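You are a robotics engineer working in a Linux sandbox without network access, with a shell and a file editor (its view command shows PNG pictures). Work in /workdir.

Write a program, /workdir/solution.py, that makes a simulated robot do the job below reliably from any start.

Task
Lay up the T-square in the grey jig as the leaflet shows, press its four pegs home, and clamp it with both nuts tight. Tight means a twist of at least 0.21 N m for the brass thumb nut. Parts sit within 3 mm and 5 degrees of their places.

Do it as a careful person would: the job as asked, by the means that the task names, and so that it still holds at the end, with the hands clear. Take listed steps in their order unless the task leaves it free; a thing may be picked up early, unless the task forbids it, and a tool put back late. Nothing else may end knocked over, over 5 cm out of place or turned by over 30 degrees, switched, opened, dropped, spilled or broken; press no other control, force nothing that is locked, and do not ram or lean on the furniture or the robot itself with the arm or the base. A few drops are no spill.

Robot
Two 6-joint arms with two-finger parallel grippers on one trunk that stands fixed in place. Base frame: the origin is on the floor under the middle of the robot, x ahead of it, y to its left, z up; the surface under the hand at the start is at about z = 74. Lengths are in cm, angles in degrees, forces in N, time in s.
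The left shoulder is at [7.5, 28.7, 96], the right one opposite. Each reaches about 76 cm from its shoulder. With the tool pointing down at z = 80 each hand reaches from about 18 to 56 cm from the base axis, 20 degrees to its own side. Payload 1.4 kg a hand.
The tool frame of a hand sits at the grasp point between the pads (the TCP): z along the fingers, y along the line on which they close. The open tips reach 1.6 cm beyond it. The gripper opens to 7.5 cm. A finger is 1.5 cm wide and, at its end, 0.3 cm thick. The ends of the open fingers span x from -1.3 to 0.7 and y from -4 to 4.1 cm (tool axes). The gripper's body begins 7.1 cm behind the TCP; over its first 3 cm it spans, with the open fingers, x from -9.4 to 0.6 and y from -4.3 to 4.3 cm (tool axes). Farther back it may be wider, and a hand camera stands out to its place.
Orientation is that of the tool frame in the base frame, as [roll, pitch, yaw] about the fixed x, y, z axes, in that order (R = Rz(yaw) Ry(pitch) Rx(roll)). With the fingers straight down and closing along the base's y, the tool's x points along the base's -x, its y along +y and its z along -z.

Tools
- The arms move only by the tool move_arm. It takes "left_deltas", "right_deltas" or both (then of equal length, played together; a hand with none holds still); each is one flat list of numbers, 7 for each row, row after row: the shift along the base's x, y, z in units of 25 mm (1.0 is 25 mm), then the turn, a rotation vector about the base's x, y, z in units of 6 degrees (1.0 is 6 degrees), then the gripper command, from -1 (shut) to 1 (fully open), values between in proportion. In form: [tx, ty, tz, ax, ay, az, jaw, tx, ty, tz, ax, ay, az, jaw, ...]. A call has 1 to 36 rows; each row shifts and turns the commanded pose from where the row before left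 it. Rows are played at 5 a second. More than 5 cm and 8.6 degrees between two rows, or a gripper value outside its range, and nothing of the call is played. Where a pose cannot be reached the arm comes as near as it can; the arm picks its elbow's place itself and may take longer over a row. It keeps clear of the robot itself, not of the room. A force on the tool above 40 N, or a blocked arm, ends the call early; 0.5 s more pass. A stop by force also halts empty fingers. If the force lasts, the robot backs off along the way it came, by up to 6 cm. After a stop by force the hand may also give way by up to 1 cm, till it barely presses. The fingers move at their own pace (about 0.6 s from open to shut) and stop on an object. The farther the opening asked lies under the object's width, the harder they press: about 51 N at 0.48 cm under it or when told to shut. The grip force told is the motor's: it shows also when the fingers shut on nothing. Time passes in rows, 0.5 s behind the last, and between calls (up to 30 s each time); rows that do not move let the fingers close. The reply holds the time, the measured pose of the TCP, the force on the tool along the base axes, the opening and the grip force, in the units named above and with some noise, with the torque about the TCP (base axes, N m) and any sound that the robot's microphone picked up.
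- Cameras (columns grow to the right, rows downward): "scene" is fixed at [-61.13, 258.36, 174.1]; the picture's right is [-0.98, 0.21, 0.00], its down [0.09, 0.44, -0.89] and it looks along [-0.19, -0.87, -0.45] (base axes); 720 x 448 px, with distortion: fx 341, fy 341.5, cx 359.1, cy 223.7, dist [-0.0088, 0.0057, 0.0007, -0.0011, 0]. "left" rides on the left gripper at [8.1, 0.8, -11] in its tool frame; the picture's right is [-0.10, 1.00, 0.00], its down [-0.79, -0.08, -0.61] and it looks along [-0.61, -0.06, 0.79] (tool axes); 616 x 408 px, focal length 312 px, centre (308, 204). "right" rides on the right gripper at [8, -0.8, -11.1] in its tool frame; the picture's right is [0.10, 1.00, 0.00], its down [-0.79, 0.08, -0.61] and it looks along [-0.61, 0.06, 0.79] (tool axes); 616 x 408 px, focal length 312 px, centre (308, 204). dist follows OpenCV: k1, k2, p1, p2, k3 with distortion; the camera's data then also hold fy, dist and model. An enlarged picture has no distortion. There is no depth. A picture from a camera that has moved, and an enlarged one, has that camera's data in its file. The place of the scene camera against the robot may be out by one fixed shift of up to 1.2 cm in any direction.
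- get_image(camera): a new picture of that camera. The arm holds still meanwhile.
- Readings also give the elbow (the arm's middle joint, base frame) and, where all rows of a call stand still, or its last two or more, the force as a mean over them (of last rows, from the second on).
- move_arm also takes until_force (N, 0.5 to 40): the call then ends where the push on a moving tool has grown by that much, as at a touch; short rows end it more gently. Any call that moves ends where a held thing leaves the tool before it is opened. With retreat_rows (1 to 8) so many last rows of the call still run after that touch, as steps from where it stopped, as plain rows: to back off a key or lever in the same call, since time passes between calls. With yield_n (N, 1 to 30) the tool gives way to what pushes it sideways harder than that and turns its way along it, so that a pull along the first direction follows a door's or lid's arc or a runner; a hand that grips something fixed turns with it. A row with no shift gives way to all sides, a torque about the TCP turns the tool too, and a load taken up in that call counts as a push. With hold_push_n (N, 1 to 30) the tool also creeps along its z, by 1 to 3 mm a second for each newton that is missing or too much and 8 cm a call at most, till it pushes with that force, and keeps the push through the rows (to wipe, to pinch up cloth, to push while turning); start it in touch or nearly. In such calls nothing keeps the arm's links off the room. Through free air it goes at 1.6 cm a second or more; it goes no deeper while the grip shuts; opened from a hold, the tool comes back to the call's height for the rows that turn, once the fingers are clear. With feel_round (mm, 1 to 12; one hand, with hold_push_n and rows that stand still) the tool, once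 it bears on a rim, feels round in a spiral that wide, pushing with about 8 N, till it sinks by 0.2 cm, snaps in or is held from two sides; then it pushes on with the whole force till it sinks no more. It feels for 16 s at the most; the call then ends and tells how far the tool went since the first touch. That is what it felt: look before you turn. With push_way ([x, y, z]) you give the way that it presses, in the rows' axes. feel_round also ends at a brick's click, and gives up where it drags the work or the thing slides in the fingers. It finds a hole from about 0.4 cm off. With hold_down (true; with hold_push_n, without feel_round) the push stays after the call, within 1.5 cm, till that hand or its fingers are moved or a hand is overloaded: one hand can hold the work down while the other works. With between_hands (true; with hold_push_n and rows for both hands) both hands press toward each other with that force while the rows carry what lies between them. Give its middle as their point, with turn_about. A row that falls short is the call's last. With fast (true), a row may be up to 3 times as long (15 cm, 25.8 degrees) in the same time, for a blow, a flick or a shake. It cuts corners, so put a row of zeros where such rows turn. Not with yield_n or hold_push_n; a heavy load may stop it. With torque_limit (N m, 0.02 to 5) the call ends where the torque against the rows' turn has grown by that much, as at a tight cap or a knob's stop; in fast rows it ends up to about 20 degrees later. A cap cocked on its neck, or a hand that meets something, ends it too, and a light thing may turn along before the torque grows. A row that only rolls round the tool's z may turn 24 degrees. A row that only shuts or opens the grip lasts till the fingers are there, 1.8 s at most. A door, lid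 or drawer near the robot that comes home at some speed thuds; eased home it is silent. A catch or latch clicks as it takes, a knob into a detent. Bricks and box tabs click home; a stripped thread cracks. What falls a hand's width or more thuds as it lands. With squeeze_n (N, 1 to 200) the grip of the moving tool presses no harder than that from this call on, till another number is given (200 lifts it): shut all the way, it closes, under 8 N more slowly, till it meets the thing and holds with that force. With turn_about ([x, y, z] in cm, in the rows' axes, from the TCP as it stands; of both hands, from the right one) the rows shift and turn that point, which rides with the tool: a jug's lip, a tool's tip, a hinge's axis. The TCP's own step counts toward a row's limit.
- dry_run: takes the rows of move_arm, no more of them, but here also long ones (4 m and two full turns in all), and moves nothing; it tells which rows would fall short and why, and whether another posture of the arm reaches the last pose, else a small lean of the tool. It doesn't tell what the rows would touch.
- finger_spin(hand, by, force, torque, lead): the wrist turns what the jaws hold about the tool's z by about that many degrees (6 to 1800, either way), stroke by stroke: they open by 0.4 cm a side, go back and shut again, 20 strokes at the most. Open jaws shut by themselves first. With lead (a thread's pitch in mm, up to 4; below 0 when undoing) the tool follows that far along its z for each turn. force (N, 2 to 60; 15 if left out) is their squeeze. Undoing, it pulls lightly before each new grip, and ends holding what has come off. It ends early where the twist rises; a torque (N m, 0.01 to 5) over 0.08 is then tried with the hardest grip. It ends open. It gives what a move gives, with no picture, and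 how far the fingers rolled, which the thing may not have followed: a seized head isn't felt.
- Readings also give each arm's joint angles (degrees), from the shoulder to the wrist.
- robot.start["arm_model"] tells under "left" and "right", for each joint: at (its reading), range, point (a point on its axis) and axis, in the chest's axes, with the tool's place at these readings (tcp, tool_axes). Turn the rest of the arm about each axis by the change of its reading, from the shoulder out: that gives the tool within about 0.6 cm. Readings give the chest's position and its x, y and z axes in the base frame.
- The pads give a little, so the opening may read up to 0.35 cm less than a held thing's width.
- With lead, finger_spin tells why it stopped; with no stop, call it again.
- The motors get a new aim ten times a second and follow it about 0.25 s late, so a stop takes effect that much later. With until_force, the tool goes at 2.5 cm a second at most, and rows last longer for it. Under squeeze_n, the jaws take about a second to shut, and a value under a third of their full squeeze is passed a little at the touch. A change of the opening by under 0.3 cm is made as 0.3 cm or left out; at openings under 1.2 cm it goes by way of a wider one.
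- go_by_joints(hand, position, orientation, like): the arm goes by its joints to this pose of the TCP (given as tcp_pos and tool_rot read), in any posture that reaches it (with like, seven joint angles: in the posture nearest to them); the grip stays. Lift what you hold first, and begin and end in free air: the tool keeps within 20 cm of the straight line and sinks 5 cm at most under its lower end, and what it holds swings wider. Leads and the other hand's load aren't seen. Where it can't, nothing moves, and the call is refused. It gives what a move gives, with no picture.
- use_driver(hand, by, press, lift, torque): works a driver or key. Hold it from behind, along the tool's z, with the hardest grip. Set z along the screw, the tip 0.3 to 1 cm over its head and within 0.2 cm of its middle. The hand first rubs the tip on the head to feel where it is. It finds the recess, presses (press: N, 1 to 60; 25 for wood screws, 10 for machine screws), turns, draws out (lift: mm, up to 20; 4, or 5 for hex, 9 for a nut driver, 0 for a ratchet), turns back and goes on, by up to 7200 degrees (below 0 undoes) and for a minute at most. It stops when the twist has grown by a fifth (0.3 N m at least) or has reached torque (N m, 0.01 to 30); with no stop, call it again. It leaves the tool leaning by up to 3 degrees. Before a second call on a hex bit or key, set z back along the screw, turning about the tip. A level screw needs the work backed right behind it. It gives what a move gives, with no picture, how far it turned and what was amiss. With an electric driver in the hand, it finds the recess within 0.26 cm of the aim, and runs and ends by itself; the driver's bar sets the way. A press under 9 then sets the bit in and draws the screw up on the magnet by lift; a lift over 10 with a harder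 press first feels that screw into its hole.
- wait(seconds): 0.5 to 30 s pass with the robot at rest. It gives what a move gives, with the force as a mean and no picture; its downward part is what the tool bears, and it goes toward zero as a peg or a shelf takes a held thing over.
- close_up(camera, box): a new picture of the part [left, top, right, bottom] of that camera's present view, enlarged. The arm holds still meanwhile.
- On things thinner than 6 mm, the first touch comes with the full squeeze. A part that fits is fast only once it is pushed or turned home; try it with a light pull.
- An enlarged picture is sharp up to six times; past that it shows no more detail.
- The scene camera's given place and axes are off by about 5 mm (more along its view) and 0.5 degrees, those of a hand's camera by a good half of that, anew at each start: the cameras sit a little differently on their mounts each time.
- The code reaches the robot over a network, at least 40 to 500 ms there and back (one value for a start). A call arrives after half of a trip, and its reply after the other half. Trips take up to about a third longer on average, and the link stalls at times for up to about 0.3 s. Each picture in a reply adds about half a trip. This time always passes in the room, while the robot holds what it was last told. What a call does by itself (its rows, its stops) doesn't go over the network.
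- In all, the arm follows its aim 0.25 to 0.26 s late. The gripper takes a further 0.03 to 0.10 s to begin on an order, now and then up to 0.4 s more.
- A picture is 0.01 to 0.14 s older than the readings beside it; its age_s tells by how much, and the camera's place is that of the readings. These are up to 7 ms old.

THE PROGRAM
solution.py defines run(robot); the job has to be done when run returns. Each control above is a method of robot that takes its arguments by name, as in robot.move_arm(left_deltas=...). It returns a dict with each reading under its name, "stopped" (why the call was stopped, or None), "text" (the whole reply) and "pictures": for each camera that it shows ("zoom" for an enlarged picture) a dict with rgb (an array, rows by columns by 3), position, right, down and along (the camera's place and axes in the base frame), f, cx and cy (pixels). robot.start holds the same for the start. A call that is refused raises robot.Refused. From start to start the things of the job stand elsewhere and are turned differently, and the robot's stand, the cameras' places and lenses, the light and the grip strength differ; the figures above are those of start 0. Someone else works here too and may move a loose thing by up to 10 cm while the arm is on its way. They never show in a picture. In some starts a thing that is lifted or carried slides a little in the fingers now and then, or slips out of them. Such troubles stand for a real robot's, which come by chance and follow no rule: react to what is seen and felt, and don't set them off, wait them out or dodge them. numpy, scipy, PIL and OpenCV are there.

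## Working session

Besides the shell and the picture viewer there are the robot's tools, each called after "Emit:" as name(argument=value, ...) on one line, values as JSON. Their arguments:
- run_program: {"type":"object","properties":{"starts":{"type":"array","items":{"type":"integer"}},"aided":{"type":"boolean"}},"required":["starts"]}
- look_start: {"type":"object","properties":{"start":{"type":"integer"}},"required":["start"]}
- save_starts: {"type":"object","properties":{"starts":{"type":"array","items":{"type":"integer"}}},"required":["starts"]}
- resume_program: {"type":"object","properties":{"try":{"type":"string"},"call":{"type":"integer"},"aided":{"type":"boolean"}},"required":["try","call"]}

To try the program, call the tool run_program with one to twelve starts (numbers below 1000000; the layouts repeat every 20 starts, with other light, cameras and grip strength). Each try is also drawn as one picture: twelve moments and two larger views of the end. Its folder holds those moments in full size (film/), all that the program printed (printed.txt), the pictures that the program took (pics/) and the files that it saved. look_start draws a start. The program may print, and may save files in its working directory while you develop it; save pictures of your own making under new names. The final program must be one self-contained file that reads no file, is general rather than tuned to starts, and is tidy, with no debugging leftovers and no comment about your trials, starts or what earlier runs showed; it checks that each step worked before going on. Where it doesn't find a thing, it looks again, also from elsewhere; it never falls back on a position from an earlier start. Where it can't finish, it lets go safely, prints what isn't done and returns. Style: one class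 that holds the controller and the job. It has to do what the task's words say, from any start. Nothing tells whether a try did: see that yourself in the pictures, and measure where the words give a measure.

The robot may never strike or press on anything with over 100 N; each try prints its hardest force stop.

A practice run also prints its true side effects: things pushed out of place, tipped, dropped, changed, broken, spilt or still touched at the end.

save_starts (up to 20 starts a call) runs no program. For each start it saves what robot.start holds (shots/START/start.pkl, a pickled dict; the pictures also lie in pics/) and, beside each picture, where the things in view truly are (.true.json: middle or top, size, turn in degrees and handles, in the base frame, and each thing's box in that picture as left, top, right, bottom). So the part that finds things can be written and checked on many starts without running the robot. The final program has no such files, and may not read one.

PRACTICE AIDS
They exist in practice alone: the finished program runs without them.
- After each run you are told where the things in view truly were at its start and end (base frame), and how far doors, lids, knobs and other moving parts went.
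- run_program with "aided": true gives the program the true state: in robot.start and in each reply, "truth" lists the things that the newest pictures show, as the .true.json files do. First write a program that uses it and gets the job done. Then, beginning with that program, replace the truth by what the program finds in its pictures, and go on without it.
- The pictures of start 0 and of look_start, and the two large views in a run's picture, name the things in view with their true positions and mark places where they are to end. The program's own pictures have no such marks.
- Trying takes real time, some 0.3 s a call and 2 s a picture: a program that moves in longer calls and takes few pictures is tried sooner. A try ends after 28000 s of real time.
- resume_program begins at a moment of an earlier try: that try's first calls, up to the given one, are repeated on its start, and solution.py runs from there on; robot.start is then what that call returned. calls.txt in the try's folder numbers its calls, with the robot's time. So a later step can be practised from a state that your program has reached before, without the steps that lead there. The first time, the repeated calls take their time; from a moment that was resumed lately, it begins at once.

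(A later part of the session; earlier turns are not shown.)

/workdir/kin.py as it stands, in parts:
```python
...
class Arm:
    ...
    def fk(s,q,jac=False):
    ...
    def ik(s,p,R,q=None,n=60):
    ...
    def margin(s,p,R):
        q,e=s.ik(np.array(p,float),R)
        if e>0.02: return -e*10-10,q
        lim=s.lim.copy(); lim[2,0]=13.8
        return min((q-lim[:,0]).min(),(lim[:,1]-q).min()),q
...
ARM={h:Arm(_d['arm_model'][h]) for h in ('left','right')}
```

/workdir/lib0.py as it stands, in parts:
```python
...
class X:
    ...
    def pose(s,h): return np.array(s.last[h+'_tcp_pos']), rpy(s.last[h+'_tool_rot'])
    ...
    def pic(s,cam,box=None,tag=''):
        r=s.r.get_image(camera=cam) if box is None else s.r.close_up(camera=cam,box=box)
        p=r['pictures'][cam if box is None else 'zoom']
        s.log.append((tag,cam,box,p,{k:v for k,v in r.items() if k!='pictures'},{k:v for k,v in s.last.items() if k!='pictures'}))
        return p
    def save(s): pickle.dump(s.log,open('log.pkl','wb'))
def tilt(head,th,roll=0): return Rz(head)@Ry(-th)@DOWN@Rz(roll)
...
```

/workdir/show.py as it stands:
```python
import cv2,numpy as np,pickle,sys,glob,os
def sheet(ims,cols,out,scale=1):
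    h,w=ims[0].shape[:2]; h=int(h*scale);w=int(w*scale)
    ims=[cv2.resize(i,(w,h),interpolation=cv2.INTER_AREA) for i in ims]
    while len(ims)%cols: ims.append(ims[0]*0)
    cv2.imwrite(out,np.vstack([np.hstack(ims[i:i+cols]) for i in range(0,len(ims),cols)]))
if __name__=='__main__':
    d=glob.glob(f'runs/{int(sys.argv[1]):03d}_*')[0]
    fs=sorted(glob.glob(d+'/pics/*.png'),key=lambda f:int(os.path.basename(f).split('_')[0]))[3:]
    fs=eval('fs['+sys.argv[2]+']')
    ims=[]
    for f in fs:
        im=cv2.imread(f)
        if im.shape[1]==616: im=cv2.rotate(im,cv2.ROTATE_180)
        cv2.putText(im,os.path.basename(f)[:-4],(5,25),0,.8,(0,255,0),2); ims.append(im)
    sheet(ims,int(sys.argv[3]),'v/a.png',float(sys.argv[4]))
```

```bash
cd /workdir; python3 -c "
import pickle,numpy as np
np.set_printoptions(precision=2,suppress=True,linewidth=200)
from kin import *
for st in (1,2,7):
  for h in ('left','right'):
    A=ARM[h]
    d=pickle.load(open(f'runs/009_start{st}/fr.pkl','rb'))[h]
    qc=np.array([l[0] for l in d]); q=np.array([l[1] for l in d]); F=np.array([np.r_[l[2],l[3]] for l in d])
    tau=[]
    for qq,f in zip(q,F):
        J=A.fk(qq,True)[2].copy(); J[:3]/=100; tau.append(J.T@f)
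    tau=np.array(tau); e=np.radians(qc-q)
    o=[]
    for j in range(6):
        k,b=np.polyfit(e[:,j],tau[:,j],1); o.append((k,b,np.std(tau[:,j]-k*e[:,j]-b),np.std(tau[:,j])))
    print(st,h,np.array(o).T.round(2).tolist())
print(np.c_[F[20:45],np.degrees(e[20:45])])
"
```

```text
1 left [[-29.71, 12.41, -40.57, 27.37, 2.93, -6.29], [-0.03, 0.09, -0.1, 0.01, 0.01, -0.0], [0.22, 0.29, 0.44, 0.48, 0.08, 0.06], [0.28, 0.37, 0.74, 0.58, 0.09, 0.08]]
1 right [[-20.54, 11.12, -41.94, 29.68, 4.4, -4.63], [-0.03, 0.11, -0.1, 0.03, 0.0, -0.01], [0.25, 0.33, 0.43, 0.31, 0.08, 0.03], [0.28, 0.39, 0.76, 0.52, 0.09, 0.05]]
2 left [[-16.78, 16.82, -48.6, 33.4, 1.72, -6.41], [-0.02, 0.19, -0.16, -0.03, 0.0, -0.01], [0.24, 0.25, 0.37, 0.43, 0.09, 0.05], [0.26, 0.4, 0.79, 0.6, 0.09, 0.07]]
2 right [[-17.76, 10.6, -43.33, 31.1, 2.78, -4.33], [-0.06, 0.13, -0.02, 0.05, 0.01, -0.01], [0.24, 0.26, 0.36, 0.31, 0.08, 0.03], [0.26, 0.33, 0.74, 0.52, 0.08, 0.06]]
7 left [[-23.25, 14.18, -49.26, 29.65, 4.25, -7.32], [-0.08, 0.13, -0.18, 0.03, 0.01, -0.02], [0.24, 0.34, 0.41, 0.44, 0.09, 0.05], [0.3, 0.42, 0.76, 0.58, 0.1, 0.08]]
7 right [[-21.37, 13.4, -45.6, 28.52, 3.08, -3.91], [-0.1, 0.16, 0.01, 0.1, 0.02, -0.01], [0.27, 0.29, 0.33, 0.37, 0.09, 0.04], [0.3, 0.38, 0.76, 0.53, 0.1, 0.05]]
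[[ 2.3   1.5   0.9   0.01  0.02 -0.02 -0.27 -1.49  1.43 -1.34 -0.66 -0.81]
 [ 2.5   1.6   0.6  -0.02  0.02 -0.02 -0.31 -1.74  1.18 -1.25 -0.47 -0.43]
 [ 2.3   1.5  -0.8  -0.01  0.03  0.   -0.15 -1.73  0.88 -0.84 -0.36 -0.41]
 [ 3.1   2.1  -0.7  -0.04  0.06 -0.02 -0.05 -1.59  0.73 -0.72 -0.26 -0.31]
 [ 2.4   2.3  -0.4  -0.02  0.   -0.01  0.03 -1.49  0.62 -0.52 -0.16 -0.22]
 [ 1.9  -0.1  -0.2   0.   -0.01 -0.02  0.   -1.37  0.51 -0.44 -0.14 -0.12]
 [ 1.2   0.6   0.   -0.01  0.03 -0.05  0.06 -1.27  0.42 -0.34 -0.04 -0.04]
 [ 1.8   1.4  -0.3   0.01 -0.01  0.    0.16 -1.16  0.32 -0.24  0.06  0.06]
 [ 1.3   1.2   0.1   0.    0.01  0.    0.2  -1.08  0.21 -0.14  0.11  0.12]
 [ 1.2  -0.1   0.1  -0.02 -0.01  0.05  0.28 -0.94  0.09 -0.04  0.21  0.21]
 [ 0.9   0.3   0.4   0.    0.04  0.03  0.35 -0.84 -0.01  0.06  0.32  0.3 ]
 [ 1.3   0.3   0.3  -0.04  0.02  0.    0.39 -0.72 -0.11  0.15  0.4   0.38]
 [-0.4  -1.6  -0.5  -0.01 -0.04  0.03  0.3  -0.66 -0.2   0.27  0.44  0.48]
 [-0.5  -0.7  -0.8   0.06  0.    0.05  0.27 -0.52 -0.29  0.35  0.54  0.57]
 [ 0.2  -0.1  -0.4   0.03 -0.05  0.05  0.34 -0.42 -0.38  0.46  0.64  0.66]
 [-0.7  -0.4  -0.6   0.04  0.    0.02  0.25 -0.35 -0.43  0.55  0.69  0.57]
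 [ 0.9   0.6  -0.9   0.    0.    0.01  0.27 -0.22 -0.53  0.63  0.72  0.65]
 [ 0.2  -1.2  -0.2   0.01  0.01  0.03  0.36 -0.12 -0.62  0.73  0.81  0.69]
 [ 0.5  -0.6  -0.5   0.05  0.    0.01  0.38 -0.01 -0.73  0.83  0.93  0.76]
 [-1.7  -1.   -1.4   0.02 -0.04  0.01  0.37  0.04 -0.77  0.37  0.85  0.87]
 [-0.4  -1.4  -1.6   0.03 -0.01  0.05  0.37  0.12 -0.8   0.44  0.93  0.88]
 [-0.9  -1.   -1.4   0.01 -0.02  0.06  0.36  0.25 -0.89  0.55  0.94  0.88]
 [-2.1  -1.2  -1.1  -0.01  0.04  0.03  0.36  0.31 -0.98  0.67  0.94  0.85]
 [-1.   -1.4  -0.2   0.06 -0.02  0.    0.26  0.39 -0.5   0.06  0.65  0.38]
 [-1.7  -1.7  -0.9   0.01 -0.02  0.01  0.35  0.48 -0.58  0.16  0.75  0.47]]
```

```bash
cd /workdir; python3 -c "
import pickle,numpy as np
np.set_printoptions(precision=2,suppress=True,linewidth=200)
from kin import *
for st in (1,2,7):
  for h in ('left','right'):
    A=ARM[h]
    d=pickle.load(open(f'runs/009_start{st}/fr.pkl','rb'))[h]
    qc=np.array([l[0] for l in d]); q=np.array([l[1] for l in d]); F=np.array([np.r_[l[2],l[3]] for l in d])
    e=np.radians(qc-q); M=[]
    for qq,ee in zip(q,e):
        J=A.fk(qq,True)[2][:3]/100; M.append(np.c_[np.linalg.pinv(J.T)*ee,np.eye(3)])
    M=np.vstack(M); k=np.linalg.lstsq(M,F[:,:3].ravel(),rcond=None)[0]
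    print(st,h,k,(F[:,:3]-(M@k).reshape(-1,3)).std(0),F.std(0))
"
```

```text
1 left [   0.73  -14.91 -103.31  -54.44   17.73 -234.      0.58   -0.25   -0.05] [0.92 0.69 0.66] [1.95 1.56 0.56 0.03 0.02 0.03]
1 right [-17.82  -5.42 -63.24   1.51  60.84 165.06   0.38   0.18  -0.08] [1.07 0.64 0.64] [1.94 1.4  0.58 0.02 0.03 0.03]
2 left [  16.75   -6.84 -107.29  -48.01   -7.2  -371.78    0.53   -0.2     0.03] [0.85 0.63 0.57] [2.11 1.49 0.57 0.03 0.02 0.03]
2 right [-10.11  -5.25 -67.41  -3.11  11.4  -53.54   0.26   0.01  -0.13] [0.91 0.63 0.55] [1.96 1.45 0.48 0.03 0.03 0.04]
7 left [  -8.78   -8.02 -102.91  -30.61   -0.67 -222.19    0.63   -0.16    0.07] [0.94 0.77 0.65] [1.92 1.62 0.68 0.03 0.03 0.03]
7 right [-17.66  -5.08 -87.44 -14.1   96.42 348.89   0.33  -0.02  -0.21] [0.75 0.69 0.56] [1.85 1.53 0.59 0.03 0.03 0.03]
```

```bash
cd /workdir; cat > lib1.py <<'EOF'
class H:
    def __init__(s,x,h):
        s.x=x; s.h=h; s.A=Arm(x.r.start['arm_model'][h]); s.cmd=list(x.pose(h)); s.log=[]; s.jaw=1; s.qc=s.meas()
    def meas(s):
        q=np.array(s.x.last[s.h+'_joint angles'])[s.A.keep]; pp,RR,J,_=s.A.fk(q,True); P,Rm=s.x.pose(s.h)
        W=np.diag([1/.012]*3+[1/np.radians(.04)]*3); e=np.r_[P-pp,Rot.from_matrix(Rm@RR.T).as_rotvec()]
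        M=W@J; return q+np.degrees(np.linalg.solve(M.T@M+np.eye(6)/np.radians(.035)**2,M.T@W@e))
    def send(s,qs,hold=2,tag='',**k):
        rows=[]
        for q in qs:
            P,Rm=s.A.fk(q); rows+=list((P-s.cmd[0])/2.5)+list(Rot.from_matrix(Rm@s.cmd[1].T).as_rotvec(degrees=True)/6)+[s.jaw]; s.cmd[:]=P,Rm
        s.qc=np.array(q); r=s.x.last=s.x.r.move_arm(**{s.h+'_deltas':[float(v) for v in rows+[0,0,0,0,0,0,s.jaw]*hold]},**k)
        if r['stopped'] or [k for k in r if 'reach' in k]: print('STOP',tag,r['text'][:600])
        s.log.append((tag,s.qc.copy(),s.meas(),r[s.h+'_wrist_force'],r[s.h+'_torque'],r['t'],np.array(r[s.h+'_joint angles'])[s.A.keep]))
    def goq(s,q,hold=3,tag='go',step=2.5,ang=6):
        q0=s.qc; n=1
        while True:
            qs=[q0+(q-q0)*t for t in np.linspace(0,1,n+1)]; T=[s.A.fk(a) for a in qs]
            if all(np.linalg.norm(a[0]-b[0])<step and Rot.from_matrix(a[1]@b[1].T).magnitude()<np.radians(ang) for a,b in zip(T,T[1:])): break
            n+=1
        qs=qs[1:]
        while len(qs)>30: s.send(qs[:30],0,tag); qs=qs[30:]
        s.send(qs,hold,tag)
    def go(s,p,R,**k):
        q,e=s.A.ik(np.array(p,float),R); 
        m=s.A.margin(p,R)[0]
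        if m<1: print('unreach',p,m); return False
        s.goq(q,**k); return True
EOF
cat > exp.py <<'EOF'
def run(robot):
    x=X(robot); out={}; rng=np.random.default_rng(0)
    for h,p,R in (('left',[48,6,86],tilt(0,20)),('right',[50,-5,86],tilt(20,32))):
        a=H(x,h); q0=a.qc.copy(); a.go(p,R); q1=a.qc.copy()
        db=np.array([.4,1.5,1.15,.95,.7,.62]); sg=np.array([1,1,-1,1,1,1])
        def appr(mask,back,n,tag,reps,hold=2):
            for i in range(reps):
                e=mask*sg*(db+rng.uniform(-.3,.3,6)); b=-mask*sg*(db+back)
                base=np.where(mask,q1,a.meas())
                a.send([base+b/2,base+b,base+b]+[base+b+(e-b)*t for t in np.linspace(0,1,n+1)[1:]],hold,tag)
        m=np.array([1,0,0,1,1,1])
        appr(m,1.5,1,'a1',14); appr(m,1.5,4,'a4',14); appr(m,.7,1,'s1',14); appr(m,.7,3,'s3',14)
        m=np.array([0,1,1,0,0,0])
        appr(m,1.0,2,'b2',14); appr(m,1.0,5,'b5',10)
        for i in range(10):
            c=q1+rng.uniform(-.3,.3,6)
            a.send([c+sg*db*k*(-1)**j for j,k in enumerate(np.linspace(1.5,.5,16)) for _ in range(2)][:32]+[c],2,'dith') if 0 else None
            amp=db*[1,.5,.7,1,1,1]
            a.send([c+db*[1,0,0,1,1,1]*k*(-1)**j for j,k in enumerate(np.linspace(2.2,.7,14)) for _ in range(2)]+[c],2,'dith')
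        c=a.meas()
        for i in range(30): a.send([c+db*rng.uniform(-.8,.8,6)],3,'f')
        out[h]=a.log
        # calibration views
        a.go(np.array(p)+[-4,0,6],R)
        if h=='left': views=[(44,6,92,0,10,0),(48,8,88,0,20,0),(55,6,87,0,35,0),(50,10,88,-40,15,0),(48,6,88,-80,15,0),(50,0,89,-30,30,0),(42,4,86,30,10,0),(40,0,94,0,0,0),(52,12,90,-60,25,0),(46,14,97,-30,15,0)]
        else: views=[(46,-6,92,10,15,0),(50,-3,88,0,32,0),(52,0,87,30,35,0),(48,-10,88,60,20,0),(47,-14,88,85,20,0),(50,-16,89,0,20,0),(42,-4,88,-20,15,0),(40,-10,94,20,0,0),(46,2,87,40,22,0),(46,-22,97,30,15,0)]
        for i,v in enumerate(views):
            if a.go(v[:3],tilt(*v[3:])): x.pic(h,tag=h[0]+str(i))
        a.go(np.array(p)+[-4,0,8],R); a.goq(q0)
    pickle.dump(out,open('fr.pkl','wb')); x.save()
EOF
cat > mk.sh <<'EOF'
( cat lib0.py; grep -v '^_d=\|^ARM=' kin.py; cat lib1.py; cat exp.py ) > solution.py
EOF
sh mk.sh; python3 -c "
from kin import *; from lib0 import *
for h,vs in (('left',[(44,6,92,0,10,0),(48,8,88,0,20,0),(55,6,87,0,35,0),(50,10,88,-40,15,0),(48,6,88,-80,15,0),(50,0,89,-30,30,0),(42,4,86,30,10,0),(40,0,94,0,0,0),(52,12,90,-60,25,0),(46,14,97,-30,15,0)]),('right',[(46,-6,92,10,15,0),(50,-3,88,0,32,0),(52,0,87,30,35,0),(48,-10,88,60,20,0),(47,-14,88,85,20,0),(50,-16,89,0,20,0),(42,-4,88,-20,15,0),(40,-10,94,20,0,0),(46,2,87,40,22,0),(46,-22,97,30,15,0)])):
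    print([round(ARM[h].margin(v[:3],tilt(*v[3:]))[0]) for v in vs])
"
```

```text
[18, 39, 55, 30, 23, 49, 28, -11, 35, 20]
[24, 50, 60, 39, 32, 41, 30, 8, 41, 22]
```

Emit:
run_program(starts=[3,4])

```text
start 3: the program ran to its end; ended at 676 s after 286 calls; force stops 0; side effects: none; picture: runs/010_start3/film.png
truly, at the start (base frame, cm): dark head cheek middle [54.5, 24.0, 76.3], turned -90.0 degrees; long stem middle [70.9, -6.5, 76.0], turned -90.0 degrees; red head cheek middle [54.5, 32.0, 76.1], turned -90.0 degrees; clamping bar middle [57.5, 16.2, 76.4], turned -90.0 degrees; filler block middle [67.5, -29.0, 76.0], turned -90.0 degrees; filler block middle [67.5, -37.0, 76.0], turned -90.0 degrees; brass thumb nut middle [49.5, -29.0, 75.6], turned -90.0 degrees; brass thumb nut middle [49.5, -37.0, 75.6], turned -90.0 degrees; birch peg middle [58.0, -27.5, 76.3], turned -90.0 degrees; birch peg middle [58.0, -32.0, 76.3], turned -90.0 degrees; birch peg middle [58.0, -36.5, 76.3], turned -90.0 degrees; birch peg middle [58.0, -41.0, 76.3], turned -90.0 degrees; squaring jig middle [54.3, -6.5, 78.4], turned -90.0 degrees; square board middle [58.5, -5.0, 74.9], turned -90.0 degrees
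truly, at the end (base frame, cm): dark head cheek middle [54.5, 24.0, 76.3], turned -90.0 degrees; long stem middle [70.9, -6.5, 76.0], turned -90.0 degrees; red head cheek middle [54.5, 32.0, 76.1], turned -90.0 degrees; clamping bar middle [57.5, 16.2, 76.4], turned -90.0 degrees; filler block middle [67.5, -37.0, 76.0], turned -90.0 degrees; brass thumb nut middle [49.5, -29.0, 75.6], turned -90.0 degrees; brass thumb nut middle [49.5, -37.0, 75.6], turned -90.0 degrees; birch peg middle [58.0, -27.5, 76.3], turned -90.0 degrees; birch peg middle [58.0, -32.0, 76.3], turned -90.0 degrees; birch peg middle [58.0, -36.5, 76.3], turned -90.0 degrees; birch peg middle [58.0, -41.0, 76.3], turned -90.0 degrees; squaring jig middle [54.3, -6.5, 78.4], turned -90.0 degrees; square board middle [58.5, -5.0, 74.9], turned -90.0 degrees
unreach (40, 0, 94) -11.199114880639854

start 4: the program ran to its end; ended at 646 s after 286 calls; force stops 0; side effects: none; picture: runs/010_start4/film.png
truly, at the start (base frame, cm): dark head cheek middle [54.5, 24.0, 76.3], turned -90.0 degrees; long stem middle [70.9, -6.5, 76.0], turned -90.0 degrees; red head cheek middle [54.5, 32.0, 76.1], turned -90.0 degrees; clamping bar middle [57.5, 16.2, 76.4], turned -90.0 degrees; filler block middle [67.5, -29.0, 76.0], turned -90.0 degrees; filler block middle [67.5, -37.0, 76.0], turned -90.0 degrees; brass thumb nut middle [49.5, -29.0, 75.6], turned -90.0 degrees; brass thumb nut middle [49.5, -37.0, 75.6], turned -90.0 degrees; birch peg middle [58.0, -27.5, 76.3], turned -90.0 degrees; birch peg middle [58.0, -32.0, 76.3], turned -90.0 degrees; birch peg middle [58.0, -36.5, 76.3], turned -90.0 degrees; birch peg middle [58.0, -41.0, 76.3], turned -90.0 degrees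; squaring jig middle [54.3, -6.5, 78.4], turned -90.0 degrees; square board middle [58.5, -5.0, 74.9], turned -90.0 degrees
truly, at the end (base frame, cm): dark head cheek middle [54.5, 24.0, 76.3], turned -90.0 degrees; long stem middle [70.9, -6.5, 76.0], turned -90.0 degrees; red head cheek middle [54.5, 32.0, 76.1], turned -90.0 degrees; clamping bar middle [57.5, 16.2, 76.4], turned -90.0 degrees; filler block middle [67.5, -37.0, 76.0], turned -90.0 degrees; brass thumb nut middle [49.5, -29.0, 75.6], turned -90.0 degrees; brass thumb nut middle [49.5, -37.0, 75.6], turned -90.0 degrees; birch peg middle [58.0, -27.5, 76.3], turned -90.0 degrees; birch peg middle [58.0, -32.0, 76.3], turned -90.0 degrees; birch peg middle [58.0, -36.5, 76.3], turned -90.0 degrees; birch peg middle [58.0, -41.0, 76.3], turned -90.0 degrees; squaring jig middle [54.3, -6.5, 78.4], turned -90.0 degrees; square board middle [58.5, -5.0, 74.9], turned -90.0 degrees
unreach (40, 0, 94) -11.342750585493864
```

```bash
cd /workdir; python3 -c "
import pickle,numpy as np
np.set_printoptions(precision=2,suppress=True,linewidth=200)
from kin import *
for st in (3,4):
  for h in ('left','right'):
    A=ARM[h]
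    d=pickle.load(open(f'runs/010_start{st}/fr.pkl','rb'))[h]
    print(st,h)
    for tag in ('a1','a4','s1','s3','b2','b5','dith'):
        e=np.array([l[1]-l[2] for l in d if l[0]==tag])[1:]
        print('  ',tag,e.mean(0),e.std(0))
    dd=[l for l in d if l[0]=='f']
    qc=np.array([l[1] for l in dd]); q=np.array([l[2] for l in dd]); F=np.array([np.r_[l[3],l[4]] for l in dd])
    e=np.radians(qc-q); M=[]
    for qq,ee in zip(q,e):
        J=A.fk(qq,True)[2][:3]/100; M.append(np.c_[np.linalg.pinv(J.T)*ee,np.eye(3)])
    M=np.vstack(M); k=np.linalg.lstsq(M,F[:,:3].ravel(),rcond=None)[0]
    print('  f',k,(F[:,:3]-(M@k).reshape(-1,3)).std(0),F.std(0),q.std(0))
"
```

```text
3 left
   a1 [ 0.14  0.01 -0.03  1.14  0.82  0.61] [0.07 0.03 0.06 0.17 0.1  0.09]
   a4 [ 0.18  0.01 -0.08  1.18  0.62  0.5 ] [0.07 0.02 0.07 0.17 0.16 0.15]
   s1 [ 0.26  0.   -0.03  1.12  0.7   0.61] [0.07 0.02 0.04 0.2  0.14 0.12]
   s3 [ 0.31  0.   -0.02  1.1   0.7   0.59] [0.07 0.01 0.03 0.22 0.09 0.09]
   b2 [ 0.01  1.42 -1.61 -0.    0.    0.  ] [0.05 0.13 0.27 0.02 0.05 0.02]
   b5 [ 0.01  1.26 -1.26 -0.   -0.01 -0.  ] [0.02 0.16 0.24 0.02 0.03 0.02]
   dith [ 0.11 -0.23 -0.33  0.33 -0.04  0.22] [0.04 0.12 0.17 0.07 0.04 0.07]
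  f [ -28.7   -12.91  -50.53    2.69  -30.94 -313.13    1.4    -0.78    0.13] [0.85 0.6  0.5 ] [1.17 0.81 0.53 0.02 0.03 0.03] [0.09 0.04 0.2  0.18 0.05 0.03]
3 right
   a1 [ 0.2   0.   -0.01  1.22  0.63  0.67] [0.07 0.02 0.02 0.2  0.14 0.11]
   a4 [ 0.28  0.   -0.02  1.19  0.58  0.63] [0.06 0.01 0.02 0.19 0.1  0.1 ]
   s1 [ 0.35  0.01 -0.02  1.17  0.64  0.66] [0.09 0.03 0.03 0.24 0.12 0.11]
   s3 [ 0.41 -0.   -0.02  1.19  0.71  0.69] [0.07 0.02 0.03 0.24 0.11 0.08]
   b2 [ 0.02  1.39 -1.7   0.02  0.    0.  ] [0.03 0.19 0.33 0.04 0.03 0.02]
   b5 [ 0.02  1.5  -1.95  0.03  0.    0.  ] [0.01 0.1  0.29 0.06 0.03 0.02]
   dith [ 0.23  0.22 -0.9   0.41  0.24  0.1 ] [0.04 0.13 0.16 0.1  0.09 0.07]
  f [ 25.8  -16.63 -26.98   2.2    3.35  69.95   1.04   0.48  -0.18] [0.81 0.53 0.41] [1.03 0.53 0.51 0.02 0.03 0.02] [0.1  0.05 0.24 0.11 0.16 0.03]
4 left
   a1 [ 0.29 -0.    0.    0.76  0.74  0.64] [0.11 0.01 0.02 0.16 0.12 0.1 ]
   a4 [ 0.51 -0.    0.01  1.    0.79  0.8 ] [0.1  0.03 0.04 0.16 0.1  0.14]
   s1 [ 0.56 -0.01  0.01  0.92  0.7   0.74] [0.11 0.02 0.03 0.21 0.12 0.08]
   s3 [ 0.58 -0.01  0.01  0.92  0.83  0.72] [0.07 0.03 0.05 0.35 0.09 0.15]
   b2 [ 0.02  1.23 -1.46  0.01  0.   -0.  ] [0.03 0.1  0.22 0.05 0.03 0.02]
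   b5 [ 0.01  1.11 -1.27  0.06  0.01  0.  ] [0.02 0.22 0.28 0.1  0.05 0.04]
   dith [ 0.11 -0.2  -0.43  0.3   0.24  0.09] [0.07 0.12 0.16 0.16 0.05 0.06]
  f [ -28.61  -11.66  -63.24  -11.72   51.35 -177.72    1.02   -0.82    0.11] [0.81 0.59 0.56] [1.22 0.87 0.54 0.02 0.02 0.02] [0.1  0.05 0.26 0.2  0.09 0.04]
4 right
   a1 [0.39 0.   0.   0.95 0.63 0.67] [0.1  0.02 0.03 0.35 0.15 0.12]
   a4 [ 0.51  0.   -0.05  1.15  0.68  0.59] [0.08 0.01 0.06 0.25 0.15 0.16]
   s1 [ 0.56  0.   -0.01  0.92  0.7   0.59] [0.1  0.04 0.04 0.23 0.18 0.13]
   s3 [0.52 0.   0.   0.71 0.72 0.48] [0.09 0.02 0.02 0.13 0.12 0.09]
   b2 [ 0.02  1.62 -1.47  0.    0.    0.  ] [0.05 0.15 0.26 0.02 0.02 0.01]
   b5 [-0.    1.68 -1.58  0.   -0.    0.  ] [0.02 0.14 0.24 0.02 0.01 0.01]
   dith [ 0.08  0.3  -0.47 -0.02  0.22 -0.04] [0.06 0.12 0.1  0.13 0.06 0.06]
  f [ -1.11 -18.61 -33.48 -10.06 -13.28 -68.39   0.89   0.48  -0.05] [0.81 0.53 0.59] [1.11 0.68 0.65 0.02 0.03 0.02] [0.11 0.05 0.33 0.09 0.09 0.09]
```

```bash
cd /workdir
python3 -c "
import pickle,cv2,numpy as np
from show import sheet
ims=[]
for st in range(20):
    d=pickle.load(open(f'shots/{st}/start.pkl','rb'))
    im=cv2.rotate(d['pictures']['left']['rgb'][:,:,::-1].copy(),cv2.ROTATE_180)[60:330,60:616]; cv2.putText(im,str(st),(5,25),0,.8,(0,255,0),2); ims.append(im)
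sheet(ims,4,'v/a.png',.75)
"
```

```text
(no output)
```

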